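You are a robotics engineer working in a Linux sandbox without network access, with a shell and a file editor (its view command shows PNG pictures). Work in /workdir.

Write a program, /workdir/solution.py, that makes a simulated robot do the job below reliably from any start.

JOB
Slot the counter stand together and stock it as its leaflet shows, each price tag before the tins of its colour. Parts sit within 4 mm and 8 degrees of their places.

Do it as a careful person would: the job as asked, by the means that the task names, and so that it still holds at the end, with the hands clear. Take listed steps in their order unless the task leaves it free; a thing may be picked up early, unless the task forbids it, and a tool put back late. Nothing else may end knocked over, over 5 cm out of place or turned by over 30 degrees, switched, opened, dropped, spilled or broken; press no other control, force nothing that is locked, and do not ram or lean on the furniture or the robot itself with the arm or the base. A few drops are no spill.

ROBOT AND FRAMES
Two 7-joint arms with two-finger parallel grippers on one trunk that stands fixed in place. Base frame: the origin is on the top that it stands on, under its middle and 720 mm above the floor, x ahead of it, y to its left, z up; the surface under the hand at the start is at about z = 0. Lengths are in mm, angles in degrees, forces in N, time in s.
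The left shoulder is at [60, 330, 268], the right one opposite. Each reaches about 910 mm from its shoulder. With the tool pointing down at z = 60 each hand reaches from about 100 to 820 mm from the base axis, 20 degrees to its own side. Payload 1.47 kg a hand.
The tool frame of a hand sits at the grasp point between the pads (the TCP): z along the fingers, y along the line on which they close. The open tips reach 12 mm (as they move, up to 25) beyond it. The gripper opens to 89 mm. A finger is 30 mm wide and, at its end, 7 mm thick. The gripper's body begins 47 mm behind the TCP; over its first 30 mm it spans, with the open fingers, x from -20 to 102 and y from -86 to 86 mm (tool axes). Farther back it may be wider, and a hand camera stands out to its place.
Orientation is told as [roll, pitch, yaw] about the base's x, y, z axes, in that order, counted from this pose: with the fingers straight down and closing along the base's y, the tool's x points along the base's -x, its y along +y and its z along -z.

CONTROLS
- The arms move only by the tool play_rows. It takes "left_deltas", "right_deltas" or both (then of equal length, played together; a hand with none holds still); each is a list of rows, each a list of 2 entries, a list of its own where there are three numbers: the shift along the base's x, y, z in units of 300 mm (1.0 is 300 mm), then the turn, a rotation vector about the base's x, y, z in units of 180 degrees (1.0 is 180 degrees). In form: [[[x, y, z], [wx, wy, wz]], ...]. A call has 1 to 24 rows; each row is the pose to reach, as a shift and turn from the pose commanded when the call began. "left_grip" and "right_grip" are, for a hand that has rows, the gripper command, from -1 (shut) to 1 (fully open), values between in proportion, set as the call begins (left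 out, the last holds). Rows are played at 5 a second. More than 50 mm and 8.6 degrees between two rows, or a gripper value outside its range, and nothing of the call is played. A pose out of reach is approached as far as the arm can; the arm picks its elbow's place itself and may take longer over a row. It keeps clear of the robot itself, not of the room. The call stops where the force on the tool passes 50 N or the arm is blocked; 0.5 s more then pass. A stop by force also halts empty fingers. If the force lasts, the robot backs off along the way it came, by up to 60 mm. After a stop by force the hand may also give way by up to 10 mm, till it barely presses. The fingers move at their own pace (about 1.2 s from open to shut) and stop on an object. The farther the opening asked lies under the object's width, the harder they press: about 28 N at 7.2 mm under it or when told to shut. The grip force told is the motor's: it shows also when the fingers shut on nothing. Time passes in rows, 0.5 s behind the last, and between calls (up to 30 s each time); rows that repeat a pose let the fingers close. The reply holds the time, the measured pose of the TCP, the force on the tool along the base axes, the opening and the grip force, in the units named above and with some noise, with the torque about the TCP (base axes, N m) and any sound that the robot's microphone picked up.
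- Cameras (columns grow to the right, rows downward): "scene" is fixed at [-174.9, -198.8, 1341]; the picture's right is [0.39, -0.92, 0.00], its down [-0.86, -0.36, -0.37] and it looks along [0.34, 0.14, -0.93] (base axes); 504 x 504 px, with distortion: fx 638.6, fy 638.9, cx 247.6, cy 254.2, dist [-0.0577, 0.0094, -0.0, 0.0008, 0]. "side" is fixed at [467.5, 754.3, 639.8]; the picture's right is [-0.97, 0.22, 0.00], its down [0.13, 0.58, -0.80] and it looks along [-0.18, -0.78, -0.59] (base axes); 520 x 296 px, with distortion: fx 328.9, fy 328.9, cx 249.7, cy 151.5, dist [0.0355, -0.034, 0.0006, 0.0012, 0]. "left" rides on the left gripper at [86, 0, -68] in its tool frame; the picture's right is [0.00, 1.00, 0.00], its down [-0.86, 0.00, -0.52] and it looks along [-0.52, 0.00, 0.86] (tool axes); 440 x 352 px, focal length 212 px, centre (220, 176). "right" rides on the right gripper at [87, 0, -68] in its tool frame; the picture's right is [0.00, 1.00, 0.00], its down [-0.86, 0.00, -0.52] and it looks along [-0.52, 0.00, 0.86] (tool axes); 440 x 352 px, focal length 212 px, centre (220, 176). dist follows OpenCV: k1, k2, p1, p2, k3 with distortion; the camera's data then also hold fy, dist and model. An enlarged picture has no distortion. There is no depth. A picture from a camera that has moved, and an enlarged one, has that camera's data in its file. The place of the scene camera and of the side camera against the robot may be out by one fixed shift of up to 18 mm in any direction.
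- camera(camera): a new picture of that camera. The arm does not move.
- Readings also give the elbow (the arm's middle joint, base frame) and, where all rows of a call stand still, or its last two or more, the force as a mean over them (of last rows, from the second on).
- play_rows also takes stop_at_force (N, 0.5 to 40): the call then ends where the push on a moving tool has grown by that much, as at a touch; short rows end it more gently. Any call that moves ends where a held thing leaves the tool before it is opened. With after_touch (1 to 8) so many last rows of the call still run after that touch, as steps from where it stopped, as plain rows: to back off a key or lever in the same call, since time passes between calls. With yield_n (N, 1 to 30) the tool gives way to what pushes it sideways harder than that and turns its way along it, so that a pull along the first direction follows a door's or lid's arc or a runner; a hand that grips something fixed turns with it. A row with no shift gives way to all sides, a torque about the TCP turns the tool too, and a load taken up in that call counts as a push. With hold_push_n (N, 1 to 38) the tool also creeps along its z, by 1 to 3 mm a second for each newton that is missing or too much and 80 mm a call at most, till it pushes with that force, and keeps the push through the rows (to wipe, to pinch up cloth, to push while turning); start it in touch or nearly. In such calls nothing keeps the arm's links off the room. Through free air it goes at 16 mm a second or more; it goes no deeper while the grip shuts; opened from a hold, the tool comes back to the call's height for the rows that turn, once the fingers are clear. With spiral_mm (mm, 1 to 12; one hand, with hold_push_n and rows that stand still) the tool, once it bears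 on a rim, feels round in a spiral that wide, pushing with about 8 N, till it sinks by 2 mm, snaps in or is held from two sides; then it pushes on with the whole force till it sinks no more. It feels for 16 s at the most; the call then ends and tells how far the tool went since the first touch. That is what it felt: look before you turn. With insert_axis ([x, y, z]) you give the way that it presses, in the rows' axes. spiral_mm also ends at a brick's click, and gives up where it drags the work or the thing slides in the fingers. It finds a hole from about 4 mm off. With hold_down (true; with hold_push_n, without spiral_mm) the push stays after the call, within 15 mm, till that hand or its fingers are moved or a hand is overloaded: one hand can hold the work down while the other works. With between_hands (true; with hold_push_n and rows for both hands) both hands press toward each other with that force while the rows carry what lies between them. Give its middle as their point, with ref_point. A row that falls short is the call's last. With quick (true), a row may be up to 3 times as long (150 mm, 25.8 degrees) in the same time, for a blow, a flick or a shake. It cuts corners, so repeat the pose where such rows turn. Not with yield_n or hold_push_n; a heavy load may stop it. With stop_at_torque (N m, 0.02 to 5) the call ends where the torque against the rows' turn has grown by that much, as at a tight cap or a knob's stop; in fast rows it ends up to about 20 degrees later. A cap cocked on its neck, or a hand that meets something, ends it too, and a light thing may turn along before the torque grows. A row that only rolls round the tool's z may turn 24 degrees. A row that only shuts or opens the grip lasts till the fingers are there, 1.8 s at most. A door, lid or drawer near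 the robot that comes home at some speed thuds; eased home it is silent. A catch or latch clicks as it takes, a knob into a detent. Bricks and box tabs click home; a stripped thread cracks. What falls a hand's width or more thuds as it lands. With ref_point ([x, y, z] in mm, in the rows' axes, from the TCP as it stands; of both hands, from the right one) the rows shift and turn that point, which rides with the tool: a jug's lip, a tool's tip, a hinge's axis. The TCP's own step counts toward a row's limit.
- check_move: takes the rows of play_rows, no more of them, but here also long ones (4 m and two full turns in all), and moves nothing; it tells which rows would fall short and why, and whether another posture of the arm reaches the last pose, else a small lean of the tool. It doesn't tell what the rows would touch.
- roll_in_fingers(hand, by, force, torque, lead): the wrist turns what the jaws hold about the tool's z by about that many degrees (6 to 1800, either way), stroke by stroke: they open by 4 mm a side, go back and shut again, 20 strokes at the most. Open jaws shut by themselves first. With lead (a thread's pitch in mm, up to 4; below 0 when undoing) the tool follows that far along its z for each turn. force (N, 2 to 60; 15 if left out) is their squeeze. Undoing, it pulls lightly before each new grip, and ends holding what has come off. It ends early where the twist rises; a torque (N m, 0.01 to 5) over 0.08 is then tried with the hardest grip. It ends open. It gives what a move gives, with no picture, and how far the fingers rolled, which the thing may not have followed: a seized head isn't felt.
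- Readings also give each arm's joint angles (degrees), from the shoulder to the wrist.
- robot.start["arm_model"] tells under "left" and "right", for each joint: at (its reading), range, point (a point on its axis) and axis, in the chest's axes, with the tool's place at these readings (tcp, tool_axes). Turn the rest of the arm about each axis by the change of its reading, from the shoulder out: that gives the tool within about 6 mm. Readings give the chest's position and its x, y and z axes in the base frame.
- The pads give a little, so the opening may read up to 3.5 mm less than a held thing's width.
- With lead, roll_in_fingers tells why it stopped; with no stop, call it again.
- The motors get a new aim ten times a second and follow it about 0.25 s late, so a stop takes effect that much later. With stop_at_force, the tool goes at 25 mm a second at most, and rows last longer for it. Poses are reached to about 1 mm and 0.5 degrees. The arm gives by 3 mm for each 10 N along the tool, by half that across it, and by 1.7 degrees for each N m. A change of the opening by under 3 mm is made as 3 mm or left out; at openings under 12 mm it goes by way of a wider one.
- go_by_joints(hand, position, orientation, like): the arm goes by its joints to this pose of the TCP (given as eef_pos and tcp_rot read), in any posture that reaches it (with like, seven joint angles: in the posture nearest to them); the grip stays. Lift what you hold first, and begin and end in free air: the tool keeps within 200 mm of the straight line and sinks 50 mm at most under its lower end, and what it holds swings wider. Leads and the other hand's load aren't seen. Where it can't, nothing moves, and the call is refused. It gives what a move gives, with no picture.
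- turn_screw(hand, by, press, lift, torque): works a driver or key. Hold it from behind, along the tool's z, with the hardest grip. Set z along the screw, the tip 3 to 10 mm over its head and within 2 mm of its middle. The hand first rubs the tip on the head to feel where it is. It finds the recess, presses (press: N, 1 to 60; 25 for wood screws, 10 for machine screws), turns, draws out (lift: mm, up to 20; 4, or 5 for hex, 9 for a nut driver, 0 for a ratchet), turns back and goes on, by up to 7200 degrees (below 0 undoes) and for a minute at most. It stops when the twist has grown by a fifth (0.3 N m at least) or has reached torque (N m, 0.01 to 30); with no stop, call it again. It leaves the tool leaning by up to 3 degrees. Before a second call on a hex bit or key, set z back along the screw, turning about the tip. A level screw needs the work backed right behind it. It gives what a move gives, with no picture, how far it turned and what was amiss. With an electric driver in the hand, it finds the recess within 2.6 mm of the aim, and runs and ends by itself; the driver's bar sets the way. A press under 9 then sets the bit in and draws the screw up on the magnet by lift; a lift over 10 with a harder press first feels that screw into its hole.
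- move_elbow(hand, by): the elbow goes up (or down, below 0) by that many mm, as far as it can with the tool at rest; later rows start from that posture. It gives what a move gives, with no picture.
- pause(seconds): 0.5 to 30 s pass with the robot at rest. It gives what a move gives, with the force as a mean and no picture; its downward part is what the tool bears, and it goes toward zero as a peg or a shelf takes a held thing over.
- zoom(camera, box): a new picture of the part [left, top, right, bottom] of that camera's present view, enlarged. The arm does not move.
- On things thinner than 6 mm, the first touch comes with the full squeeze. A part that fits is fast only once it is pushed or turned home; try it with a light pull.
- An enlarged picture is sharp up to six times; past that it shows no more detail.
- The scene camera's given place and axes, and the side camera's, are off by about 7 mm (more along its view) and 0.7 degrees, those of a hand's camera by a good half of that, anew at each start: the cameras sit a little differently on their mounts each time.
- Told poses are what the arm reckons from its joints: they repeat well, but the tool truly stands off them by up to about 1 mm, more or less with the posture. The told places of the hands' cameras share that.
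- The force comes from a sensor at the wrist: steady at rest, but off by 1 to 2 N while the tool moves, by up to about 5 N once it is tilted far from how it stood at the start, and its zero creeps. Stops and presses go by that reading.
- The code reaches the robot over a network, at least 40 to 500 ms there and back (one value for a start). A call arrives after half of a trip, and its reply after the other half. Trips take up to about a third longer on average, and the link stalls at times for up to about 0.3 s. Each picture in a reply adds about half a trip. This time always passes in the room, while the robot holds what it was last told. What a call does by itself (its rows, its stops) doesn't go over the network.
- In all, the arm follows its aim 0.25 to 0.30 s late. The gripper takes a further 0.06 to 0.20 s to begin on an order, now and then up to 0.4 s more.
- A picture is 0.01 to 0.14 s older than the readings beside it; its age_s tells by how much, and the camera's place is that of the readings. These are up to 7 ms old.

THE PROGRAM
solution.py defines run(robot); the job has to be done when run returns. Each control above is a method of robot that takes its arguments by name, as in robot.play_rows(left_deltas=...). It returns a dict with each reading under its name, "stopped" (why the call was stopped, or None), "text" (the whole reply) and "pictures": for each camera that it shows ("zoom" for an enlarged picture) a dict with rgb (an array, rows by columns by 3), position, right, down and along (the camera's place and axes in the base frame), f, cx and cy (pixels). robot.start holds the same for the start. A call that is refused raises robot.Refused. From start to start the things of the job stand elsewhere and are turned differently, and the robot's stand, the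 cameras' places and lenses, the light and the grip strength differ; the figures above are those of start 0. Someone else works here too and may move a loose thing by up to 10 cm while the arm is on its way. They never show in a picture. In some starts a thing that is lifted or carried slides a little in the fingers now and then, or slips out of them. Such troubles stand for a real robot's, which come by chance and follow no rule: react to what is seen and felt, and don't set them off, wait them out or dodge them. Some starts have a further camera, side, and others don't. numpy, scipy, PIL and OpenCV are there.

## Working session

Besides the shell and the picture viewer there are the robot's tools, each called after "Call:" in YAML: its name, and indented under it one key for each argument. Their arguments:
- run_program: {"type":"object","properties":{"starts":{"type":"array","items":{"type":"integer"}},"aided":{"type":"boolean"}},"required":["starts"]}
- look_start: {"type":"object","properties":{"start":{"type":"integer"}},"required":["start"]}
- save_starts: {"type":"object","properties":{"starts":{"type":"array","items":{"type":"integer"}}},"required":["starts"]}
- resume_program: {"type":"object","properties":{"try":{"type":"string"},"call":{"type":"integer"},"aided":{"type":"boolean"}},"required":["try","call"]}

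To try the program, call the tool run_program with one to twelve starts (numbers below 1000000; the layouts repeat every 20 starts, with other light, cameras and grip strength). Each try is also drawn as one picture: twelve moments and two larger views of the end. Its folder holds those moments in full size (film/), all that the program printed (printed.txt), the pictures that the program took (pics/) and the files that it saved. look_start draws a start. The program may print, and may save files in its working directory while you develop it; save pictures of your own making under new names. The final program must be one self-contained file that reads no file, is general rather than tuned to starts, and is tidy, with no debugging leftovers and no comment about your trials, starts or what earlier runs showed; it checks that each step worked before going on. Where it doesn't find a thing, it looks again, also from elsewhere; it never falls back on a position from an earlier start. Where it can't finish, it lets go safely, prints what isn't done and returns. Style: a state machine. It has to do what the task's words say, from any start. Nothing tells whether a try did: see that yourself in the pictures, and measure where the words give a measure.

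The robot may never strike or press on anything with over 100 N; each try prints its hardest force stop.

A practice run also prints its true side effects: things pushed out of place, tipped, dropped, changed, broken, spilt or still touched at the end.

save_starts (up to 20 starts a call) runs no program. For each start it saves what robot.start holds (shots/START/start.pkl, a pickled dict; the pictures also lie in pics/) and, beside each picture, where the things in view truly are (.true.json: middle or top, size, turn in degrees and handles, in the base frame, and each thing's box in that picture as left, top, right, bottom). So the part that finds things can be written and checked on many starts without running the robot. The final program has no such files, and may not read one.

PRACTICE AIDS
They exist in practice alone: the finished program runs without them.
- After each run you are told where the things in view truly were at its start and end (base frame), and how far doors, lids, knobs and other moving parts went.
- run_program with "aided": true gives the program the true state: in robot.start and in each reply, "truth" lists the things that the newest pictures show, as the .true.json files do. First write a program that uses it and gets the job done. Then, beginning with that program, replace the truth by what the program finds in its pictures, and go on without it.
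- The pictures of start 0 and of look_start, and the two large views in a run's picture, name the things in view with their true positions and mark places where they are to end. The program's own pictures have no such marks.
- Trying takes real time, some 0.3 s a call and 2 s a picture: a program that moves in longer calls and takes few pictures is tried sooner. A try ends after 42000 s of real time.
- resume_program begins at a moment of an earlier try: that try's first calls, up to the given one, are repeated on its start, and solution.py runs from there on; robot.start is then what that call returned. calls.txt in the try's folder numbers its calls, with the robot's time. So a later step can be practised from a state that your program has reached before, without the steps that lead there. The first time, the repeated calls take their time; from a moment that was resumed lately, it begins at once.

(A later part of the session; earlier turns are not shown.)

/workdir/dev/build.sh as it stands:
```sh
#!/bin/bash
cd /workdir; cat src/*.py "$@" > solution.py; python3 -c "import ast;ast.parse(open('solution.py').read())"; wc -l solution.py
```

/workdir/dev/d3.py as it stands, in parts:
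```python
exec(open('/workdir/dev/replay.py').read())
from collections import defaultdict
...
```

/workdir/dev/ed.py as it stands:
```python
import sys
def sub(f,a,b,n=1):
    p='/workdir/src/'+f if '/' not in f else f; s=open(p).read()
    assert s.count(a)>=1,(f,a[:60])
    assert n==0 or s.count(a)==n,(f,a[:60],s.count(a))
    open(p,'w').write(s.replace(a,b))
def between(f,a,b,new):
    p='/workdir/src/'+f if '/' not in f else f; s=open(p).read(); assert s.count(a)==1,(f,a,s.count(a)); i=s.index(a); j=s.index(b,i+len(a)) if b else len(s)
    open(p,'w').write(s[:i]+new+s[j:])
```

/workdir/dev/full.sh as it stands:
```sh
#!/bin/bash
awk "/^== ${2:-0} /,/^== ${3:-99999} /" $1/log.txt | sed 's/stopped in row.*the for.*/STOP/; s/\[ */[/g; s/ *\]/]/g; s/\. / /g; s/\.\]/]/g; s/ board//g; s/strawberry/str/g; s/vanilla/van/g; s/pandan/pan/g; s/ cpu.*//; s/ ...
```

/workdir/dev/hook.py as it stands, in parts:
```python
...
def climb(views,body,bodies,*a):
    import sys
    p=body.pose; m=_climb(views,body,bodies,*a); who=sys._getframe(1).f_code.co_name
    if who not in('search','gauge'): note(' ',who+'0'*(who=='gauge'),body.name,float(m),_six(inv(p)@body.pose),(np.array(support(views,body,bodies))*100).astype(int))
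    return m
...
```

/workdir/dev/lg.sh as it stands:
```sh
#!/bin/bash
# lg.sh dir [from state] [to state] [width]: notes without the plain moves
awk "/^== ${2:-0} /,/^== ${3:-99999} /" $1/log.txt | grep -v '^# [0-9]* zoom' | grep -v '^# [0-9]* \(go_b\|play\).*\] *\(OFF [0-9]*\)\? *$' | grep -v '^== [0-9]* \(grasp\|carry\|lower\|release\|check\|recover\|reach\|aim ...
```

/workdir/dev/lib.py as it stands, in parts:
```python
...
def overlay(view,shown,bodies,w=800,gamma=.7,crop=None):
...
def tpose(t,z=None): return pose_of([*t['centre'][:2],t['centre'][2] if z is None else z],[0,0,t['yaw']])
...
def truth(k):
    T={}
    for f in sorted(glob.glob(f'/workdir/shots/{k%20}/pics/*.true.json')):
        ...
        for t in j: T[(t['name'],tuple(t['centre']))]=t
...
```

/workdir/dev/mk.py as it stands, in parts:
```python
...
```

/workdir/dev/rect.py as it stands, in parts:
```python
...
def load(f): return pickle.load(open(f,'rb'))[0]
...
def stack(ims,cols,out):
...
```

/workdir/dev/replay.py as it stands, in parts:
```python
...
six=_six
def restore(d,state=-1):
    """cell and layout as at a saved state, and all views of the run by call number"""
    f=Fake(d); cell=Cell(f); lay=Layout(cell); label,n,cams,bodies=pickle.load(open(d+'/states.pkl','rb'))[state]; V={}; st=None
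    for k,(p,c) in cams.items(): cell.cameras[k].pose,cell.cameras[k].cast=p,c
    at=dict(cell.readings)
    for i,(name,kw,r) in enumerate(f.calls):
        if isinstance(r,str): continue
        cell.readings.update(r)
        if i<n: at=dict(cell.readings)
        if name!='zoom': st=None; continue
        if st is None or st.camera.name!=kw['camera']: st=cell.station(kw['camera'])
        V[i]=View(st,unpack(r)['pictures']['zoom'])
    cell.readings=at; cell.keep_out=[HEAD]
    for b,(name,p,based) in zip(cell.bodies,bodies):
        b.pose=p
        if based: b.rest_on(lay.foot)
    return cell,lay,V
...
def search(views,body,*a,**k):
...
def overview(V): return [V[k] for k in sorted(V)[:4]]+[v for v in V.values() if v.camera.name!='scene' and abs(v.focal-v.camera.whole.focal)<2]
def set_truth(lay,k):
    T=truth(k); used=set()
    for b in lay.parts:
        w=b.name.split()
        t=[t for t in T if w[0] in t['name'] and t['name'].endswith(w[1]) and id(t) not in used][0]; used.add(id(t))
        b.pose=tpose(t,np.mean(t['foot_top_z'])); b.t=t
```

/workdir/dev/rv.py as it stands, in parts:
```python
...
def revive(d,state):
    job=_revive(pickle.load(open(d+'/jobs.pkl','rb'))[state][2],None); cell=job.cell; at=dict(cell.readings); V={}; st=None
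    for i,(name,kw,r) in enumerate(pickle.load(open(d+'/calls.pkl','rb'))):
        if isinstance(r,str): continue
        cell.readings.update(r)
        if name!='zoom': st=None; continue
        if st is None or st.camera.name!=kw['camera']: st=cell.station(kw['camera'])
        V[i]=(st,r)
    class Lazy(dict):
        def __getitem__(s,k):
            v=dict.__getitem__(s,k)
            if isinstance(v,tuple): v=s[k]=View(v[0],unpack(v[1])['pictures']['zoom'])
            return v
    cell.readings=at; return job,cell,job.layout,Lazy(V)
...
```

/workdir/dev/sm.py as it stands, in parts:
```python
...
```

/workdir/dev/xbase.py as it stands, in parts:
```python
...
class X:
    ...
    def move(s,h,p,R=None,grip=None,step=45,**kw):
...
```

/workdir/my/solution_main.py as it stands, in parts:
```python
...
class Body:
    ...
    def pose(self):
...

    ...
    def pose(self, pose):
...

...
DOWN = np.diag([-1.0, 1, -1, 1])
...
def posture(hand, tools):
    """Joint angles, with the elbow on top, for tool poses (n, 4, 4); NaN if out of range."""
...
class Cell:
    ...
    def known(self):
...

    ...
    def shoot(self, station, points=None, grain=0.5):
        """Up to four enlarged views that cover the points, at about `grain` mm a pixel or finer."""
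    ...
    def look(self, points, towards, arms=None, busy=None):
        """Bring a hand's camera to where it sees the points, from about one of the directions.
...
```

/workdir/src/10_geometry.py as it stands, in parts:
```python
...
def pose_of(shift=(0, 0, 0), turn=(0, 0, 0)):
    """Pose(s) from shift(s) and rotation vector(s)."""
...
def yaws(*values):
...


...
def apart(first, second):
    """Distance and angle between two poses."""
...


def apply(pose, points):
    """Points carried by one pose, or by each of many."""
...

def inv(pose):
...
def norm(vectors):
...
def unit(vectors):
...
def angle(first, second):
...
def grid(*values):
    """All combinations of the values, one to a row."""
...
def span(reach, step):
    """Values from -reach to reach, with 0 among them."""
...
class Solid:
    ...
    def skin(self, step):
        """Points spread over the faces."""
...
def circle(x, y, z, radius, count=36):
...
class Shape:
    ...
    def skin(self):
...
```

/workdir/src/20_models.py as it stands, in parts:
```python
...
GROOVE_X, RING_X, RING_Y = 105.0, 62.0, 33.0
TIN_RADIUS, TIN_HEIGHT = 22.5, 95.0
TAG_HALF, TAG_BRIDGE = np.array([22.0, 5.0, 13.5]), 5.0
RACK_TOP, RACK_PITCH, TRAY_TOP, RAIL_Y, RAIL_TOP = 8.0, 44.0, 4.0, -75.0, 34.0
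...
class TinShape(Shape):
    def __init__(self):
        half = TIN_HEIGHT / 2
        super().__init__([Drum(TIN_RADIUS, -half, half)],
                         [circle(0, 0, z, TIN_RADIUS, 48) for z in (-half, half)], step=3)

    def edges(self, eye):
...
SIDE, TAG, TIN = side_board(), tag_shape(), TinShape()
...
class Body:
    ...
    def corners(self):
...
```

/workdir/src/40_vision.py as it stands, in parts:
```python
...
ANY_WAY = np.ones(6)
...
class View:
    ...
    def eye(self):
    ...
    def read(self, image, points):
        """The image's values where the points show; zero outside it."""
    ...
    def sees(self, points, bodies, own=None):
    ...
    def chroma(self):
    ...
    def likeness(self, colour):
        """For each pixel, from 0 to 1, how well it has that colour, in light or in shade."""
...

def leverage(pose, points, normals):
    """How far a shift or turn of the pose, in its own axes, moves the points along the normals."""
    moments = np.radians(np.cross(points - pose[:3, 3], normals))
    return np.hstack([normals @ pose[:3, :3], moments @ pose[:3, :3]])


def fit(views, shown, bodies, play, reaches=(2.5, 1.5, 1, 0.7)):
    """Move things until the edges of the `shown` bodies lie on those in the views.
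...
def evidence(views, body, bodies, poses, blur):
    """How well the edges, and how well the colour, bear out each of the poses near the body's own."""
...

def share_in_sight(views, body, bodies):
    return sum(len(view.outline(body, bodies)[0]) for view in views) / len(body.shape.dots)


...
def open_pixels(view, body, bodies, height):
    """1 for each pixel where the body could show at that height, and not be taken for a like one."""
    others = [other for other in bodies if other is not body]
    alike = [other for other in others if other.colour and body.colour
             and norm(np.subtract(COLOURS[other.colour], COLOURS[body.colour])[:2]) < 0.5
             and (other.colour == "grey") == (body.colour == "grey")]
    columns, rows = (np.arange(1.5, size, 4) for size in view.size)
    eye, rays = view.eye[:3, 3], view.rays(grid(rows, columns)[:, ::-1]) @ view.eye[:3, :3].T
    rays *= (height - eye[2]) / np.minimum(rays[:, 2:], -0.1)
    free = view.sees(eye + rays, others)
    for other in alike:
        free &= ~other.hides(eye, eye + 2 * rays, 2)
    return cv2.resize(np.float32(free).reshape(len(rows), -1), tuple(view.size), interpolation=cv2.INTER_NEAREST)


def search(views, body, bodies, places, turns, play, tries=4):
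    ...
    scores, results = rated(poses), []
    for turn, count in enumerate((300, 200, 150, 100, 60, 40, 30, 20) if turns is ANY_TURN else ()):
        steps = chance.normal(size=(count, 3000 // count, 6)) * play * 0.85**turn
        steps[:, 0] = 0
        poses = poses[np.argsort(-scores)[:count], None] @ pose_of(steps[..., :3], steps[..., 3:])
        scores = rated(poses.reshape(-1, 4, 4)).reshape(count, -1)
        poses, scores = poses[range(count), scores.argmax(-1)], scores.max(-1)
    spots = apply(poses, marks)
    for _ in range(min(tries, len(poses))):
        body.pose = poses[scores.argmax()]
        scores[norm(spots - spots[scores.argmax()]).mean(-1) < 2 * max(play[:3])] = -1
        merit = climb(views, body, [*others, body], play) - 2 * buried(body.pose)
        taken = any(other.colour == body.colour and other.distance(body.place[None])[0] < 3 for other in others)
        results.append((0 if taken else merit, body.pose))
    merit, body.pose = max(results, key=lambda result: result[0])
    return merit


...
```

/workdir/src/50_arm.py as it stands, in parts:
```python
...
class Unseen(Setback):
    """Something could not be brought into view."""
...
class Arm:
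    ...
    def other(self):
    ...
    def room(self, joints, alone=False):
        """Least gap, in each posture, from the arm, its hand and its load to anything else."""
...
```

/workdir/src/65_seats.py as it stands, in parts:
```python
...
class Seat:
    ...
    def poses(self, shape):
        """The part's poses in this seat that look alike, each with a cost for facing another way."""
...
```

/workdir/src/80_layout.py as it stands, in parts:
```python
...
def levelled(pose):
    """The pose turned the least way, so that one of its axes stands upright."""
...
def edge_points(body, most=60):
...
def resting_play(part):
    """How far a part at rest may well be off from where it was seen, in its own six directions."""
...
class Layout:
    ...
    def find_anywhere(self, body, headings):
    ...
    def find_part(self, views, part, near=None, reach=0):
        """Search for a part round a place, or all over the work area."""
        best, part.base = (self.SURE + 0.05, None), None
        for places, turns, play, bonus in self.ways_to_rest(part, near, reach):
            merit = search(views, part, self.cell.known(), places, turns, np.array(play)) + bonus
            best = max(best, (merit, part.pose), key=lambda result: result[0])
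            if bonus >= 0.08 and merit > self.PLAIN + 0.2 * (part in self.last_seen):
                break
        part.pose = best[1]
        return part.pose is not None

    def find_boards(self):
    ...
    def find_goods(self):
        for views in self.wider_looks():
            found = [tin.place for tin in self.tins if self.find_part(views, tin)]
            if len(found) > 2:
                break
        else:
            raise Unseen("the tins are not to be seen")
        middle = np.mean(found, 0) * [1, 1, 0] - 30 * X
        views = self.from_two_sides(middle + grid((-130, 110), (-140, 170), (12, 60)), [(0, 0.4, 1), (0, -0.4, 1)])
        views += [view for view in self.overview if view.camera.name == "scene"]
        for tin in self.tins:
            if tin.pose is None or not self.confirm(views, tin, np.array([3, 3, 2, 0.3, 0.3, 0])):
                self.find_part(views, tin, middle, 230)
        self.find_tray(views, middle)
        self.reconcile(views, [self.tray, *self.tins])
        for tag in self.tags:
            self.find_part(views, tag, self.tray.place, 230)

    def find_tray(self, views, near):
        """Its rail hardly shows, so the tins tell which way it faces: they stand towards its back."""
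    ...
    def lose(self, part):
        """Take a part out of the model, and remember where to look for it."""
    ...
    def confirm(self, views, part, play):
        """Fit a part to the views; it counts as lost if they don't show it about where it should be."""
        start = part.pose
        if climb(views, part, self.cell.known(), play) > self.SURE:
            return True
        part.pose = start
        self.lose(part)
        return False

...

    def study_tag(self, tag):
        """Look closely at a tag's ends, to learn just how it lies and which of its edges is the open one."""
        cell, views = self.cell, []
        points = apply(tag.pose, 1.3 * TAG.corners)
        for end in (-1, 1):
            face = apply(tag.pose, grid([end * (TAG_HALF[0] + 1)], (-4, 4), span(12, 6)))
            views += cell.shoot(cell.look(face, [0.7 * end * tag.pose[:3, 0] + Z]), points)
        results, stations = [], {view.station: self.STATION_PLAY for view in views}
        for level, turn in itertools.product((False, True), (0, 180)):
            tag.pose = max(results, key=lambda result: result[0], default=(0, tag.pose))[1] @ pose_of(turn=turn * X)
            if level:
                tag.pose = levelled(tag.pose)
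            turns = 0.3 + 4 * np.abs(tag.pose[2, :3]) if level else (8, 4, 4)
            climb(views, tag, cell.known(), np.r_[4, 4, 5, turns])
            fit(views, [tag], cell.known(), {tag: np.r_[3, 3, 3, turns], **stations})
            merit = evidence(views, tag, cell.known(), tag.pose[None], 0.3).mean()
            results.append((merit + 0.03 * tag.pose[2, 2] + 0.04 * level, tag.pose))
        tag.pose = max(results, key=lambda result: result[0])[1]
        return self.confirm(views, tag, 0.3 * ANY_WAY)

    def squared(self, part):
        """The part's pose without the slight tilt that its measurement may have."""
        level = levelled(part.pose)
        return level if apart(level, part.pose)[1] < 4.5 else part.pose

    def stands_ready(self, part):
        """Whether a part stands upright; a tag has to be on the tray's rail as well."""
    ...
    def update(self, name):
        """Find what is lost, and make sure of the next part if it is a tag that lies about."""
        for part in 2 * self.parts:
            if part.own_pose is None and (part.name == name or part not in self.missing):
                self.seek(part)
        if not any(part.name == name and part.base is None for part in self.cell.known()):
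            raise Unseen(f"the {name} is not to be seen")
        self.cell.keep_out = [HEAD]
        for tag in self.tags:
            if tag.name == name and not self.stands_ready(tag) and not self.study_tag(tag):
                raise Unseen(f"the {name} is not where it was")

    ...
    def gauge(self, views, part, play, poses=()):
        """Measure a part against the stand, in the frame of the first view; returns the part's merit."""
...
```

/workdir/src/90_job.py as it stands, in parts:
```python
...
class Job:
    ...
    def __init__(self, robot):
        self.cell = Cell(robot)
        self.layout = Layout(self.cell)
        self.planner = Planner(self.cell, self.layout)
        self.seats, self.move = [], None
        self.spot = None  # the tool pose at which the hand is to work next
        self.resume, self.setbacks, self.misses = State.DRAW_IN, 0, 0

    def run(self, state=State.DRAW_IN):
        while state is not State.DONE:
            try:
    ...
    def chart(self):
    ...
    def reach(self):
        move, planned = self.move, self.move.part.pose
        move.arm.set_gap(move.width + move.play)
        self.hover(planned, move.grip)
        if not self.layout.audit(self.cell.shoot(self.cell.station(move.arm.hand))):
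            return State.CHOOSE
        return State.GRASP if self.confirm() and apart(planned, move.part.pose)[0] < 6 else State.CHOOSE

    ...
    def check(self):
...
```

```bash
cd /workdir && python3 - <<'E'
exec(open('/workdir/dev/rv.py').read())
job,cell,lay,V=revive('runs/021_start20',40); arm=job.move.arm
for share in ((290,-560,170,-90,35,0,0),(290,-560,170,90,-35,0,0),(150,-60,170,90,-20,0,0)):
    ys=share[3]+span(180,10)[np.argsort(np.abs(span(180,10)))]
    tools=pose_of(share[:3])@yaws(ys)@pose_of(turn=share[4:7])@DOWN; J=posture(arm.hand,tools); ok=~np.isnan(J[:,0]); print(arm.hand,ys[ok][:4],arm.room(J[ok],True)[:4])
E
python3 dev/mk.py "runs/027_start23:3:_MORE=4" "runs/021_start20:55:_DROPS=[0.3]" "runs/021_start20:64:_DROPS=[0.6]" "runs/021_start20:31:_DROPS=[0.35]" "runs/021_start20:40:_DROPS=[(290,-560,170,-90,35,0,0)]"
```

```text
right [-70. -60. -50. -40.] [ -9.9  -21.02 -44.11 -64.05]
right [ 90.  80. 100. 110.] [-17.14 -20.48 -15.04 -18.31]
right [ 70.  60. 120.  50.] [ 6.6  13.47 29.15 23.12]
2519 solution.py
resume 027_start23 choose call 438 t 835.4
resume 021_start20 carry call 247 t 466.7
resume 021_start20 carry call 279 t 520.8
resume 021_start20 carry call 169 t 331.4
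resume 021_start20 carry call 202 t 390.9
```

Call:
resume_program:
  try: "027_start23"
  call: 438

```text
start 23: the program ran to its end; ended at 1165 s after 172 calls; force stops 0; side effects: none; picture: runs/029_start23/film.png
truly, at the start (base frame, mm): stand foot middle [295.0, -32.0, 27.0], turned 13.0 degrees; sloping side board middle [315.0, 240.0, 65.0], turned -90.0 degrees; sloping side board middle [359.0, 240.0, 65.0], turned -90.0 degrees; low front board middle [227.0, 240.0, 28.0], turned -90.0 degrees; middle board middle [271.0, 240.0, 32.0], turned -90.0 degrees; header board middle [403.0, 240.0, 86.0], turned -90.0 degrees; strawberry price tag middle [220.0, -406.0, 26.0], turned -90.0 degrees; strawberry wafer tin middle [287.0, -330.0, 52.0], turned -90.0 degrees; strawberry wafer tin middle [362.0, -406.0, 52.0], turned -90.0 degrees; pandan price tag middle [220.0, -254.0, 26.0], turned -90.0 degrees; pandan wafer tin middle [287.0, -406.0, 52.0], turned -90.0 degrees; pandan wafer tin middle [362.0, -254.0, 52.0], turned -90.0 degrees; vanilla price tag middle [295.0, -188.0, 5.0], turned -178.0 degrees; vanilla wafer tin middle [287.0, -254.0, 52.0], turned -90.0 degrees; vanilla wafer tin middle [362.0, -330.0, 52.0], turned -90.0 degrees; counter stand leaflet middle [583.0, 174.0, 133.0], turned -89.0 degrees
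truly, at the end (base frame, mm): stand foot middle [296.0, -32.0, 27.0], turned 13.0 degrees; sloping side board middle [194.0, -55.0, 69.0], turned 103.0 degrees; sloping side board middle [399.0, -9.0, 69.0], turned 103.0 degrees; low front board middle [311.0, -96.0, 48.0], turned 13.0 degrees; middle board middle [297.0, -32.0, 74.0], turned 13.0 degrees; header board middle [282.0, 33.0, 138.0], turned 13.0 degrees; strawberry price tag middle [252.0, -110.0, 60.0], turned 13.0 degrees; strawberry wafer tin middle [244.0, -78.0, 60.0], turned 43.0 degrees; strawberry wafer tin middle [229.0, -13.0, 93.0], turned -6.0 degrees; pandan price tag middle [311.0, -96.0, 60.0], turned -167.0 degrees; pandan wafer tin middle [287.0, -406.0, 52.0], turned -90.0 degrees; pandan wafer tin middle [289.0, 1.0, 93.0], turned 17.0 degrees; vanilla price tag middle [373.0, -82.0, 60.0], turned -168.0 degrees; vanilla wafer tin middle [349.0, 14.0, 93.0], turned 13.0 degrees; vanilla wafer tin middle [362.0, -330.0, 52.0], turned -90.0 degrees; tin tray middle [295.0, -330.0, 17.0], turned -90.0 degrees
```

Call:
resume_program:
  try: "021_start20"
  call: 247

```text
start 20: the program ran to its end; ended at 614 s after 73 calls; force stops 0; side effects: none; picture: runs/030_start20/film.png
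truly, at the start (base frame, mm): stand foot middle [317.0, -1.0, 27.0], turned -88.0 degrees; sloping side board middle [318.0, 286.0, 65.0], turned -89.0 degrees; sloping side board middle [362.0, 287.0, 65.0], turned -89.0 degrees; low front board middle [230.0, 285.0, 28.0], turned -89.0 degrees; middle board middle [274.0, 286.0, 32.0], turned -89.0 degrees; header board middle [406.0, 288.0, 86.0], turned -89.0 degrees; strawberry price tag middle [216.0, -348.0, 26.0], turned -91.0 degrees; strawberry wafer tin middle [284.0, -273.0, 52.0], turned -91.0 degrees; strawberry wafer tin middle [358.0, -350.0, 52.0], turned -91.0 degrees; pandan price tag middle [218.0, -196.0, 26.0], turned -91.0 degrees; pandan wafer tin middle [283.0, -349.0, 52.0], turned -91.0 degrees; pandan wafer tin middle [360.0, -198.0, 52.0], turned -91.0 degrees; vanilla price tag middle [217.0, -272.0, 26.0], turned -91.0 degrees; vanilla wafer tin middle [285.0, -197.0, 52.0], turned -91.0 degrees; vanilla wafer tin middle [359.0, -274.0, 52.0], turned -91.0 degrees; strawberry wafer multipack middle [501.0, -406.0, 257.0], turned 87.0 degrees
truly, at the end (base frame, mm): stand foot middle [317.0, -1.0, 27.0], turned -88.0 degrees; sloping side board middle [313.0, 102.0, 69.0], turned 2.0 degrees; sloping side board middle [321.0, -107.0, 69.0], turned 2.0 degrees; low front board middle [229.0, 283.0, 28.0], turned -89.0 degrees; middle board middle [317.0, -3.0, 74.0], turned -88.0 degrees; header board middle [383.0, 0.0, 138.0], turned -88.0 degrees; strawberry price tag middle [216.0, -348.0, 26.0], turned -91.0 degrees; strawberry wafer tin middle [284.0, -273.0, 52.0], turned -91.0 degrees; strawberry wafer tin middle [358.0, -350.0, 52.0], turned -91.0 degrees; pandan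 price tag middle [218.0, -196.0, 26.0], turned -91.0 degrees; pandan wafer tin middle [283.0, -349.0, 52.0], turned -91.0 degrees; pandan wafer tin middle [360.0, -198.0, 52.0], turned -91.0 degrees; vanilla price tag middle [217.0, -272.0, 26.0], turned -91.0 degrees; vanilla wafer tin middle [285.0, -197.0, 52.0], turned -91.0 degrees; vanilla wafer tin middle [359.0, -274.0, 52.0], turned -91.0 degrees; strawberry wafer multipack middle [501.0, -406.0, 257.0], turned 87.0 degrees
truly, parts that move: cardboard liner flap turns from 0 (shut) to 93 (open) degrees: 93 at the start, 93 to 93 on the way, 93 at the end; barcode reader clear key slides from 0 (shut) to 2 (open) mm: -0 at the start, -0 to -0 on the way, -0 at the end
Setback: dropped.
Setback: the front board slipped out of the fingers.
Setback: the right hand met something.
Setback: the left hand met something.
Not done: front board, strawberry tag, pandan tag, vanilla tag, strawberry tin, pandan tin, vanilla tin, strawberry tin, pandan tin, vanilla tin
```

```bash
cd /workdir; python3 dev/sm.py runs/029* runs/030*
```

```text
-- runs/029_start23

0 strtin r60 c.77 h.62[-0.4 -0.2 0.9 0 0.1 0] d0.6 s0.9
9 pantin r88 c.72 h.38[0 0.2 1.8 0.6 -0.1 -0] d1.2 s1.2
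18 vantin l90 c.76 h.65[-0.1 -0.8 0.1 0.5 0.1 -0.1] d0.2 s0.5
27 strtin l125 c.72 h.49[-0.8 -2.9 -5 -3.3 1.3 -0.1] d-3.6 NOT4.3
36 strtin r52 c.58 h.54[-0.5 -0.2 4 -3 1.9 -1.1] d-0.2 s1.1
-- runs/030_start20
 DROP !0 the front board slipped out of the fingers INSPECT2 s1.0 s1.5 s0.6 s1.0
3 froboa r70 c.56 !5 the right hand met something INSPECT7 s1.0 s1.4 s2.0 s1.2
8 froboa l97 c.49 !10 the left hand met something
```

```bash
cd /workdir && dev/lg.sh runs/029_start23 0 1; dev/full.sh runs/029_start23 27 37 120 | grep -v go_b | grep -v '^==' | sed 's/ zoom//' | tr '\n' '|' | sed 's/|\([^#]\)/\n\1/g; s/\[[-0-9 ]*\] *\(STOP\)\?|/\1|/g'; echo; dev/full.sh runs/030_start20 3 99 150 | grep -v 'zoom\|go_b\|gauge\|sits\|follow\|search [sr]'
```

```text
== 0 choose t 834.80 
 follow rack 0.70 [-0.2 -0.2 0 0 0 0.1] [82 90 85]
search rack 8 merit 0.74 [315.3 240 0 0 0 -90.1] [93.3 91.4 85.8]
search str tin 8 merit 0.12 [444.7 460.8 77.5 48.7 -3.4 -113.7] [25.2 22.2 235.4]
search str tin 8 merit 0.23 [386.4 506.1 45.5 -0.2 -0.8 -90] [33.3 64.2 246.9]
search str tin 8 merit 0.50 [399.2 495.8 21.9 89.8 0.1 57.3] [84.3 76.8 212.5]
search str tin 8 merit 0.50 [399 495.9 21.6 -90.4 -48.8 57.6] [83 77.6 214.6]
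search str tin 8 merit 0.47 [291.1 664.9 80.7 -62.5 -23.7 -41.2] [50 92.4 81.2]
MOVE str tin right cost 60 [361.8 -406.7 51.5 -0.2 -0.3 -90] -> str tin grip [0.5 -1.6 48.5 0 -9 108]
MOVE str tin left cost 125 [399.2 495.8 21.9 89.8 0.1 57.3] -> str tin grip [5.6 17.3 51.2 0 -54 -108]|# 121 left 212|# 122 left 509
 confirm str tin 0.72 [-0.7 -1.1 0.5 0.2 0.2 0] |# 123 play l t 1075.90 [452.9 483.4 81] [-22 34.2 -45.1] F [1.2 -0.1 -1.3] gap 48.30 |# 124 play l t 1079.00 [445.3 471.9 38.5] [-22 34 -45.3] F [0.9 0.1 -1] gap 48.30 |# 125 play l t 1080.90 [445.4 471.9 38.6] [-22 33.9 -45.3] F [1.3 0.2 -1.1] gap 43.30 |# 126 play l t 1083.00 [445.8 472.2 68.3] [-21.9 33.9 -45.3] F [0.8 -0.1 -1.9] gap 43.30 |# 127 play l t 1084.00 [445.4 471.9 93.4] [-21.9 33.9 -45.3] F [1 -0.3 -1.7] gap 43.30 |# 134 left 212|# 135 play l t 1099.50 [259.1 -85.9 127.7] [-0.2 -54.3 156.5] F [0.9 0.3 -1.5] gap 43.30 |# 136 left 284|# 140 right 649
 gauge str tin 0.49 2
hold err [-0.8 -2.9 -5 -3.3 1.3 -0.1]|# 141 play l t 1110.90 [259.5 -84.3 128.6] [0.9 -50.7 156.2] F [0.7 -0.3 -1.9] gap 43.30 |# 142 play l t 1112.60 [259.5 -84.6 120.4] [0.8 -50.7 156.2] F [0.8 -0.2 -1.7] gap 43.30 |# 143 play l t 1114.80 [259.6 -84.9 112.7] [0.7 -50.8 156.3] F [0.9 0.5 -0.5] gap 43.30 [51 42 2 82 22 102 24] STOP
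depth -3.63|# 144 play l t 1116.10 [259.6 -84.8 112.6] [0.8 -50.8 156.3] F [0.9 0.2 -0.9] gap 48.60 |# 145 play l t 1117.90 [260.6 -84.2 157.7] [0.8 -50.7 156.2] F [0.9 -0.4 -1.4] gap 48.60 |# 146 left 363|# 150 right 743
 gauge str tin 0.44 2
sits str tin False [-0.9 -1 -4.1 0.5 0.1 -108.2]|# 151 play l t 1128.20 [260.3 -83.5 176.9] [0.8 -50.7 156.3] F [1 -0.3 -1.2] gap 48.60 [50 38 2 79 22 109 27] 
MOVE str tin right cost 52 [242.7 -79.5 55.4 0 -0.1 -95.2] -> str tin grip [0 0 39.4 0 0 -144]|
== 3 choose t 495.80 
search front 8 merit 0.37 [243.1 299.2 107.2 -1.6 5.5 -85.5] [38.4 72.3 126.7]
search front 8 merit 0.45 [223 301.1 27.7 0 0.1 -88.4] [49.4 75.8 86.7]
search front 8 merit 0.27 [244.6 258.9 7.9 -90.6 -0.5 88.1] [24.2 76.6 64.8]
search front 8 merit 0.31 [233.8 321.8 36.3 -164.9 -6.3 92.9] [43.4 78.8 96.1]
search front 8 merit 0.43 [243.2 323 87.2 149 -41.4 -73.2] [40.1 82.4 65.7]
MOVE front right cost 70 [223 301.1 27.7 0 0.1 -88.4] -> front grip [45 0 28.1 0 0 0]
== 4 reach t 516.60 front
# 34 play r t 548.30 [323.2 -86.2 316.7] [-20 -2.8 160.7] F [0.1 -0.5 0.5] gap 12.80 [34 -36 1 140 16 63 49] 
 confirm front 0.56 [-2 0.4 -1 0.6 0.1 -0.4] [72 85 32]
== 5 grasp t 554.30 front
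# 40 play r t 555.60 [224.7 257.4 99.7] [-0.3 0.1 -88.7] F [0.3 -0.8 0.5] gap 12.80 [74 34 0 90 0 55 -17] 
# 41 play r t 558.20 [225.3 257.6 72.3] [-0.1 0.2 -88.7] F [0 -0.6 1.9] gap 12.80 [74 37 1 92 0 51 -17] STOP
!! SETBACK the right hand met something
== 6 recover t 558.20 front
# 42 play r t 560.60 [224.5 258.3 110.9] [-0.1 0.1 -88.7] F [0.5 -0.5 0.3] gap 12.80 [73 34 1 90 -1 56 -17] 
== 7 inspect t 560.60 
== 8 choose t 586.50 
MOVE front left cost 97 [223.4 303.2 26.7 0.5 0.1 -88.8] -> front grip [-70.6 0 24.1 0 -40 0]
== 9 reach t 586.50 front
 confirm front 0.49 [-0.3 -0.2 -0.7 0.5 0 0.5] [65 71 44]
== 10 grasp t 601.10 front
# 66 play l t 602.50 [221.5 373.6 95.7] [0.1 -40.2 -88.4] F [0.7 -0.1 -0.3] gap 12.80 [-48 -24 -1 167 27 71 25] 
# 67 play l t 604.60 [221.3 373.5 75] [0.1 -40.2 -88.4] F [0.5 -0.6 -1.1] gap 12.80 [-48 -19 -1 168 28 66 23] STOP
!! SETBACK the left hand met something
== 11 give_up t 604.60 front
# 68 play l t 606.30 [221.4 373.4 115] [0.1 -40.1 -88.4] F [0.5 -0.3 -1] gap 12.80 [-49 -28 -2 166 25 75 28] 
```

```bash
cd /workdir && python3 - <<'E'
exec(open('/workdir/dev/rv.py').read())
job,cell,lay,V=revive('runs/029_start23',29); p=job.move.part; ims=[overlay(V[122],[],cell.known(),400,crop=p.corners)]
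ims+=[overlay(V[k],[],cell.known(),400,crop=p.corners) for k in V if k<16 and V[k].sees(p.corners,[]).mean()>.7][:2]
job,cell,lay,V=revive('runs/029_start23',32); p=job.move.part
ims+=[overlay(V[k],[p],cell.known(),400,crop=p.corners) for k in (136,140)]
job,cell,lay,V=revive('runs/030_start20',5); p=job.move.part
ims+=[overlay(V[39],[p],cell.known(),400)]
stack(ims,3,'my/m.png')
E
```

```text
(no output)
```

View /workdir/my/m.png

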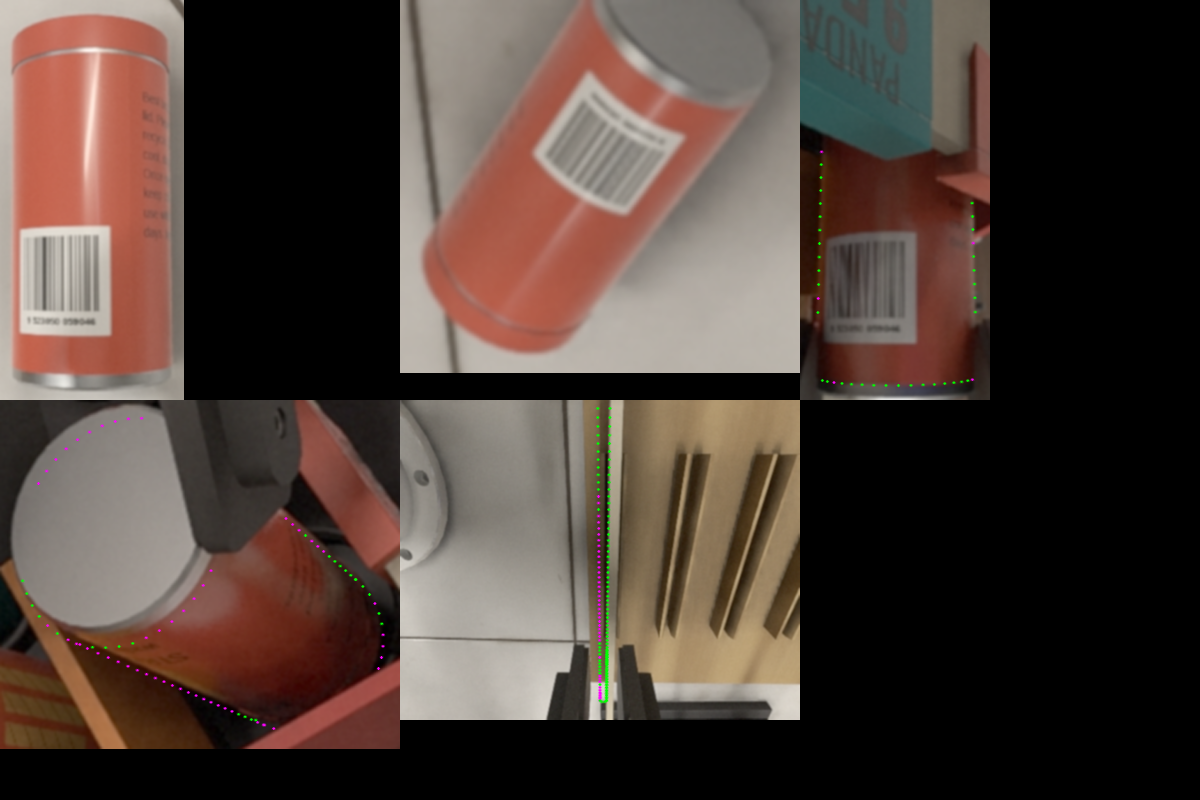

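```bash
cd /workdir && cat >> dev/rv.py <<'E'
import re
def zooms(d,state):
    t=open(d+'/log.txt').read()+f'\n== {state+1} '; t=t[t.index(f'== {state} '):]; t=t[:t.index(f'== {state+1} ')]
    return [int(x) for x in re.findall(r'# (\d+) zoom',t)]
E
python3 - <<'E'
exec(open('/workdir/dev/rv.py').read())
job,cell,lay,V=revive('runs/029_start23',29); p=job.move.part; v=V[122]
e=apply(inv(p.pose),v.eye[:3,3]); r=unit(e*[1,1,0])*22.3
for zs in (np.arange(-51,-31),np.arange(39,52)): print(zs[0],v.read(v.chroma[...,0],apply(p.pose,r+np.outer(zs,Z))).round(1), v.read(v.brightness,apply(p.pose,r+np.outer(zs,Z))).round(1))
d='runs/030_start20'; job,cell,lay,V=revive(d,4); p=job.move.part; views=[V[k] for k in zooms(d,3)]
print(evidence(views,p,cell.known(),p.pose[None],.6).T); p.pose=pose_of((229,283,28),-89*Z); climb(views,p,cell.known(),resting_play(p)); print(evidence(views,p,cell.known(),p.pose[None],.6).T)
views=[v for v in views if v.sees(edge_points(p),[]).mean()>.2][:4]
stack([overlay(v,[p],cell.known(),300) for v in views]+[cv2.resize(np.uint8(np.dstack([v.likeness('cream')]*3)*255),(300,240)) for v in views],len(views),'my/m.png')
E
```

```text
-51 [0.1 0.1 0.1 0.2 0.7 0.7 0.7 0.7 0.7 0.6 0.6 0.6 0.3 0.1 0.4 0.4 0.4 0.4 0.4 0.4] [0.9 0.9 0.9 0.9 0.9 0.9 0.9 0.9 0.9 0.9 0.9 0.9 1.  1.3 1.  1.1 1.1 1.1 1.1 1.1]
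39 [0.8 0.9 0.9 0.9 0.9 0.6 0.1 0.  0.  0.  0.  0.  0. ] [0.7 0.7 0.7 0.7 0.7 0.7 0.6 0.6 0.6 0.6 0.9 0.9 1. ]
[[0.27 0.75]]
  <module> front board 0.71 [ 0.5 -0.4 -0.3 -0.6  0.2  0.3] [96 86 91]
[[0.6  0.84]]
```

View /workdir/my/m.png

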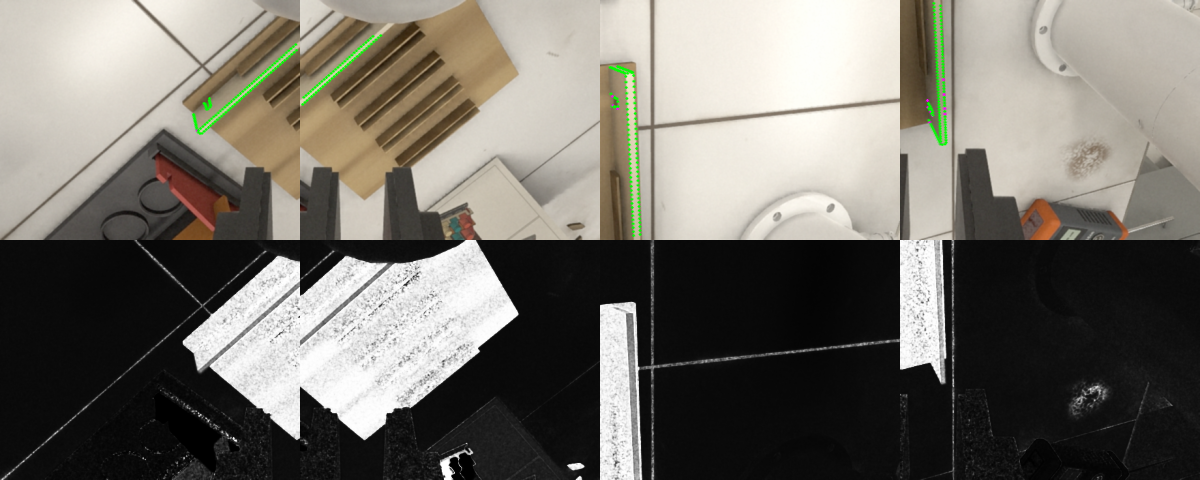

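```bash
cd /workdir && cat > /tmp/e.py <<'E'
exec(open('dev/ed.py').read())
v='40_vision.py'; l='80_layout.py'; m='20_models.py'; j='90_job.py'
sub(v,"    alike = [other for other in others if other.colour and body.colour\n","    alike = [other for other in others if other.colour and other.corners[:, 2].max() > height\n")
sub(m,"TIN_RADIUS, TIN_HEIGHT = 22.5, 95.0\n","TIN_RADIUS, TIN_HEIGHT, TIN_BAND = 22.5, 95.0, 3.9  # its bottom and a band round that are bare metal\n")
sub(m,"for z in (-half, half)], step=3)\n","for z in (-half, TIN_BAND - half, half)], step=3)\n        self.skin = self.skin[self.skin[:, 2] > TIN_BAND - half]\n")
sub(v,'''def share_in_sight(''','''def upside_down(views, tin, bodies):
    """Whether the model has the tin's coloured lid where the views show its bare bottom."""
    votes = 0
    for view, end in itertools.product(views, (-1, 1)):
        points = apply(tin.pose, circle(0, 0, end * TIN_HEIGHT / 2, TIN_RADIUS / 2))
        if angle(view.eye[:3, 3] - points[0], end * tin.pose[:3, 2]) < 75:
            votes += end * (view.read(view.likeness(tin.colour), points[view.sees(points, bodies, tin)]) - 0.2).sum()
    return votes < -2


def share_in_sight(''')
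between(l,"    def study_tag(","    def squared(",'''    def study(self, part):
        """Look closely at the ends of a part that lies about, to learn just how it lies and which way up."""
        cell, views, half = self.cell, [], part.shape.high
        length = np.eye(3)[half.argmax()]
        for end in (-length, length):
            face = apply(part.pose, (half.max() + 1) * end + 0.7 * grid(*[span(1, 1)] * 3) * half * (1 - length))
            views += cell.shoot(cell.look(face, [0.7 * part.pose[:3, :3] @ end + Z]),
                                apply(part.pose, part.shape.corners + 6 * unit(part.shape.corners)))
        results, stations = [], {view.station: self.STATION_PLAY for view in views}
        for level, turn in itertools.product((False, True), [0] if part.shape in (TIN, SIDE) else (0, 180)):
            part.pose = max(results, key=lambda result: result[0], default=(0, part.pose))[1] @ pose_of(turn=turn * X)
            if level:
                part.pose = levelled(part.pose)
            turns = 0.3 + 4 * np.abs(part.pose[2, :3]) if level else (8, 4, 4)
            climb(views, part, cell.known(), np.r_[4, 4, 5, turns])
            fit(views, [part], cell.known(), {part: np.r_[3, 3, 3, turns], **stations})
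            merit = evidence(views, part, cell.known(), part.pose[None], 0.3).mean()
            results.append((merit + (0.03 * part.pose[2, 2] + 0.04 * level) * (part.shape is TAG), part.pose))
        part.pose = max(results, key=lambda result: result[0])[1]
        return self.confirm(views, part, 0.3 * ANY_WAY)

''')
sub(l,'''        for tag in self.tags:
            if tag.name == name and not self.stands_ready(tag) and not self.study_tag(tag):
                raise Unseen(f"the {name} is not where it was")
''','''        for part in parts:
            if not self.stands_ready(part) and not self.study(part):
                raise Unseen(f"the {name} is not where it was")
''')
sub(l,'''        if not any(part.name == name and part.base is None for part in self.cell.known()):
''','''        parts = [part for part in self.cell.known() if part.name == name and part.base is None]
        if not parts:
''')
sub(l,"and make sure of the next part if it is a tag that lies about.","and make sure of the next part if it lies about.")
sub(l,'''        if climb(views, part, self.cell.known(), play) > self.SURE:
            return True
''','''        if climb(views, part, self.cell.known(), play) > self.SURE:
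            if part.shape is TIN and part in self.last_seen and upside_down(views, part, self.cell.known()):
                part.pose = part.pose @ pose_of(turn=180 * X)
            return True
''')
sub(j,"self.confirm() and apart(planned, move.part.pose)[0] < 6 else","self.confirm() and np.less(apart(planned, move.part.pose), (6, 20)).all() else")
sub(j,'''            self.spot = None
        if not (move and move.arm.load):
''','''            self.spot = None
            if not move.arm.load and move.part.pose is not None:
                self.layout.lose(move.part)
        if not (move and move.arm.load):
''')
E
python3 /tmp/e.py
cat > dev/chart.py <<'E'
# chart.py dirs: runs the charting again on the recorded views, and compares with the truth
exec(open('/workdir/dev/replay.py').read()); search=_search
for d in sys.argv[1:]:
    S=pickle.load(open(d+'/states.pkl','rb')); names=[s[0] for s in S]; c=names.index('choose'); cell,lay,V=restore(d,c); t0=time.process_time()
    lay.overview=overview({k:v for k,v in V.items() if k<S[c-1][1]}); ks=[k for k in V if S[c-1][1]<=k<S[c][1]]
    G=[[V[k] for k in g] for _,g in itertools.groupby(ks,lambda k:id(V[k].station))]; pairs=iter([G[-4]+G[-3],G[-2]+G[-1]])
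    lay.from_two_sides=lambda *a,**k:next(pairs); lay.wider_looks=lambda:[lay.overview]
    for b in [lay.rack,lay.tray,*lay.parts]: b.pose=None
    lay.find_anywhere(lay.rack,np.arange(-180,0,7.5)); lay.find_boards(); lay.find_goods(); T=truth(int(d.split('start')[1])); o=[]
    for b in lay.parts:
        w=b.name.split(); ts=[t for t in T if w[0] in t['name'] and t['name'].endswith(w[1])]
        o.append('NONE' if b.pose is None else '%.0f'%min([norm(tpose(t,np.mean(t['foot_top_z']))[:3,3]-b.place) for t in ts],default=-1))
    print(d,*o,'cpu %d'%(time.process_time()-t0),flush=True)
E
ls runs/*/states.pkl | tr '\n' ' ' | sed 's/runs\///g; s/\/states.pkl//g'; (OMP_NUM_THREADS=1 python3 dev/chart.py runs/014_start0 runs/015_start4 runs/021_start20 & OMP_NUM_THREADS=1 python3 dev/chart.py runs/021_start23 runs/011_start3? ; wait)
```

```text
010_start31 010_start34 011_start30 011_start31 011_start34 012_start0 013_start20 013_start23 014_start0 014_start23 015_start23 015_start4 021_start20 021_start23 022_start20 023_start20 024_start20 025_start20 026_start20 027_start23 028_start20 029_start23 030_start20 runs/014_start0 1 1 1 1 6 1 2 1 2 1 2 1 1 1 cpu 93
runs/021_start23 1 0 1 1 1 1 1 1 1 1 1 1 0 1 cpu 124
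runs/015_start4 1 1 1 1 5 1 1 1 1 1 1 2 1 1 cpu 111
runs/021_start20 0 0 1 1 1 0 0 0 0 0 0 1 1 1 cpu 92Traceback (most recent call last):
  File "/workdir/dev/chart.py", line 4, in <module>
    S=pickle.load(open(d+'/states.pkl','rb')); names=[s[0] for s in S]; c=names.index('choose'); cell,lay,V=restore(d,c); t0=time.process_time()
                                                                          ~~~~~~~~~~~^^^^^^^^^^
ValueError: 'choose' is not in list
```

```bash
cd /workdir && cat > dev/regauge.py <<'E'
# regauge.py word dirs: runs the gauge of each check state again
exec(open('/workdir/dev/rv.py').read()); _ECHO=False
for d in sys.argv[2:]:
    J=pickle.load(open(d+'/jobs.pkl','rb')); log=open(d+'/log.txt').read()
    for s,j in enumerate(J):
        if j[0]!='check' or not re.search(f'== {s} check.*'+sys.argv[1],log): continue
        job,cell,lay,V=revive(d,s); m=job.move
        if not m.seat: continue
        r=lay.gauge([V[k] for k in zooms(d,s)],m.part,resting_play(m.part)); t=log[log.index(f'== {s} check'):]
        print(s,m.part.name[:3],'%.2f'%r,six(inv(lay.foot.pose@m.seat.pose)@m.part.pose)[:5].round(1),'was',re.search(r'gauge \D*(\S+)',t)[1],re.sub(' +',' ',re.search(r'sits.*(\[.*\])',t)[1]))
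E
python3 dev/regauge.py tin runs/021_start23; python3 - <<'E'
exec(open('/workdir/dev/replay.py').read())
for d in ('014_start0','015_start4'):
    S=pickle.load(open('runs/'+d+'/states.pkl','rb')); print([six(p).round(1) for n,p,b in S[3][3] if 'front' in n],[t['centre'] for t in truth(int(d[9:])) if 'front' in t['name']])
E
```

```text
104 str 0.00 [-0.3 -0.5  1.2  0.2  0. ] was 0.70 [-0.3 -0.1 0.5 0.2 -0.6 -0.3]
113 pan 0.00 [0.5 0.9 1.7 0.3 0. ] was 0.56 [ 1.9 -1.4 3.6 0.5 -0.3 0.3]
121 pan 0.00 [ 0.6  0.3  2.2  0.4 -0.1] was 0.53 [-0.5 0.1 0.8 0.5 -0.4 -0.1]
130 van 0.00 [ 0.2 -1.   0.9  0.1 -0.2] was 0.66 [-1.2 -0.9 0.5 0.1 -0.2 0. ]
139 str 0.00 [ 1.1  0.9  0.8  0.1 -0.1] was 0.68 [ 0.8 0.7 -0.2 0.2 -0.2 -18. ]
148 pan 0.00 [ 0.4  0.1  1.1 -0.   0.2] was 0.68 [ 0. -0.3 0.7 0.1 -0. -18. ]
157 van 0.00 [0.2 0.3 0.9 0.  0.1] was 0.60 [ -0.1 0.1 0.7 0.1 -0.4 -18.3]
[array([230.2, 285.6,  26.8,  -0.2,   0.1, -89.1])] [[230.0, 285.0, 28.0]]
[array([226.4, 288.8,  28.8,  -0.4,   0. , -90.1])] [[227.0, 290.0, 28.0]]
```

```bash
cd /workdir && dev/full.sh runs/021_start23 104 105 | cut -c1-60; cat >> /tmp/x.py <<'E'
E
python3 - <<'E'
exec(open('/workdir/dev/replay.py').read())
for d in ('runs/014_start0','runs/015_start4'):
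    S=pickle.load(open(d+'/states.pkl','rb')); names=[s[0] for s in S]; c=names.index('choose'); cell,lay,V=restore(d,c)
    ks=[k for k in V if S[c-1][1]<=k<S[c][1]]
    G=[[V[k] for k in g] for _,g in itertools.groupby(ks,lambda k:id(V[k].station))]; views=G[-4]+G[-3]; p=lay.boards[4]; p0=p.pose
    print(evidence(views,p,cell.known(),p0@pose_of(np.outer(span(10,2),X)),1.5))
    lay.find_part(views,p)
    print(climb(views,p,cell.known(),resting_play(p)),six(p.pose))
E
```

```text
== 104 check t 826.30 str tin
 gauge str tin 0.70 [-0.1 0 -0.5 0 -0.4 0] [93 84 183]
sits str tin True [-0.3 -0.1 0.5 0.2 -0.6 -0.3]
# 433 play l t 833.30 [230.1 -14.4 265.8] [0.1 -8.9 102.8] F
== 105 choose t 833.30 
[[0.48 0.49 0.51 0.52 0.55 0.58 0.54 0.51 0.5  0.48 0.47]
 [0.71 0.71 0.74 0.74 0.76 0.76 0.76 0.74 0.72 0.71 0.69]]
search front board 8 merit 0.64 [230.6 285.7  26.4   0.1   0.  -89.1] [96. 79. 92.] cpu 6.6
0.6485751009189499 [230.48 285.73  26.23  -0.2   -0.02 -89.06]
[[0.56 0.57 0.59 0.61 0.64 0.66 0.62 0.59 0.58 0.56 0.54]
 [0.73 0.72 0.74 0.75 0.77 0.77 0.76 0.74 0.73 0.72 0.71]]
search front board 8 merit 0.64 [227.  289.   29.   -0.1  -0.2 -90. ] [96. 81. 93.] cpu 5.9
0.6455031297290309 [227.04 289.13  29.39  -0.41  -0.35 -89.95]
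```

```bash
cd /workdir && cat > /tmp/e.py <<'E'
exec(open('dev/ed.py').read())
v='40_vision.py'
between('/workdir/dev/rv.py','def zooms(',None,'''def zooms(d,state):
    S=pickle.load(open(d+'/states.pkl','rb')); C=pickle.load(open(d+'/calls.pkl','rb'))
    return [i for i in range(S[state][1],S[state+1][1]) if C[i][0]=='zoom']
''')
sub(v,'''    merit, body.pose = max(results, key=lambda result: result[0])
    return merit
''','''    merit, body.pose = best_of(results)
    return merit
''')
sub(v,'''    for _ in range(min(tries, len(poses))):
        body.pose = poses[scores.argmax()]
''','''    for last in [False] * tries + [True]:
        body.pose = best_of(results)[1] if last else poses[scores.argmax()]
''')
sub(v,'''def leverage(''','''def best_of(results):
    """The (merit, pose) with the highest merit."""
    return max(results, key=lambda result: result[0])


def leverage(''')
l='80_layout.py'
sub(l,"max(best, (merit, part.pose), key=lambda result: result[0])","best_of([best, (merit, part.pose)])")
sub(l,"max(results, key=lambda result: result[0], default=(0, part.pose))","best_of(results or [(0, part.pose)])")
sub(l,"max(results, key=lambda result: result[0])","best_of(results)",2)
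E
python3 /tmp/e.py; (OMP_NUM_THREADS=1 python3 dev/chart.py runs/014_start0 runs/015_start4 runs/021_start20 & OMP_NUM_THREADS=1 python3 dev/regauge.py tin runs/021_start23 runs/021_start20; wait)
```

```text
104 str 0.71 [-0.3 -0.1  0.5  0.2 -0.6] was 0.70 [-0.3 -0.1 0.5 0.2 -0.6 -0.3]
113 pan 0.56 [ 1.9 -1.4  3.6  0.5 -0.3] was 0.56 [ 1.9 -1.4 3.6 0.5 -0.3 0.3]
121 pan 0.53 [-0.5  0.1  0.8  0.5 -0.4] was 0.53 [-0.5 0.1 0.8 0.5 -0.4 -0.1]
130 van 0.66 [-1.2 -0.9  0.5  0.1 -0.2] was 0.66 [-1.2 -0.9 0.5 0.1 -0.2 0. ]
139 str 0.68 [ 0.8  0.7 -0.2  0.2 -0.2] was 0.68 [ 0.8 0.7 -0.2 0.2 -0.2 -18. ]
148 pan 0.68 [ 0.  -0.3  0.7  0.1 -0. ] was 0.68 [ 0. -0.3 0.7 0.1 -0. -18. ]
157 van 0.60 [-0.1  0.1  0.7  0.1 -0.4] was 0.60 [ -0.1 0.1 0.7 0.1 -0.4 -18.3]
103 str 0.70 [-0.8 -0.6 -1.3 -0.1  0. ] was 0.70 [-0.8 -0.6 -1.3 -0.1 0. -0. ]
112 pan 0.65 [ 0.   0.6 -2.1  0.  -0.2] was 0.66 [ 0. 0.6 -2.1 0. -0.2 0.1]
121 van 0.69 [ 0.2 -0.2 -1.1  0.5 -0.4] was 0.68 [ 0.2 -0.2 -1.1 0.5 -0.4 0.1]
130 str 0.68 [-0.8  0.1 -0.9 -0.3 -0.2] was 0.69 [ -0.8 0.1 -0.9 -0.3 -0.2 -18.1]
139 pan 0.69 [-0.7 -0.1 -0.8 -0.5  0.2] was 0.70 [-0.7 -0.1 -0.8 -0.5 0.2 0.2]
148 van 0.66 [ 0.2  0.  -0.1  0.1 -0.2] was 0.66 [ 0.2 0. -0.1 0.1 -0.2 -0.3]
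runs/014_start0 1 1 1 1 1 1 2 1 2 1 2 1 1 0 cpu 95
runs/015_start4 1 1 1 2 2 1 1 1 1 1 1 2 1 1 cpu 122
runs/021_start20 0 1 1 1 1 0 0 0 0 0 0 1 0 1 cpu 105
```

```bash
cd /workdir && python3 dev/mk.py
```

```text
2541 solution.py
```

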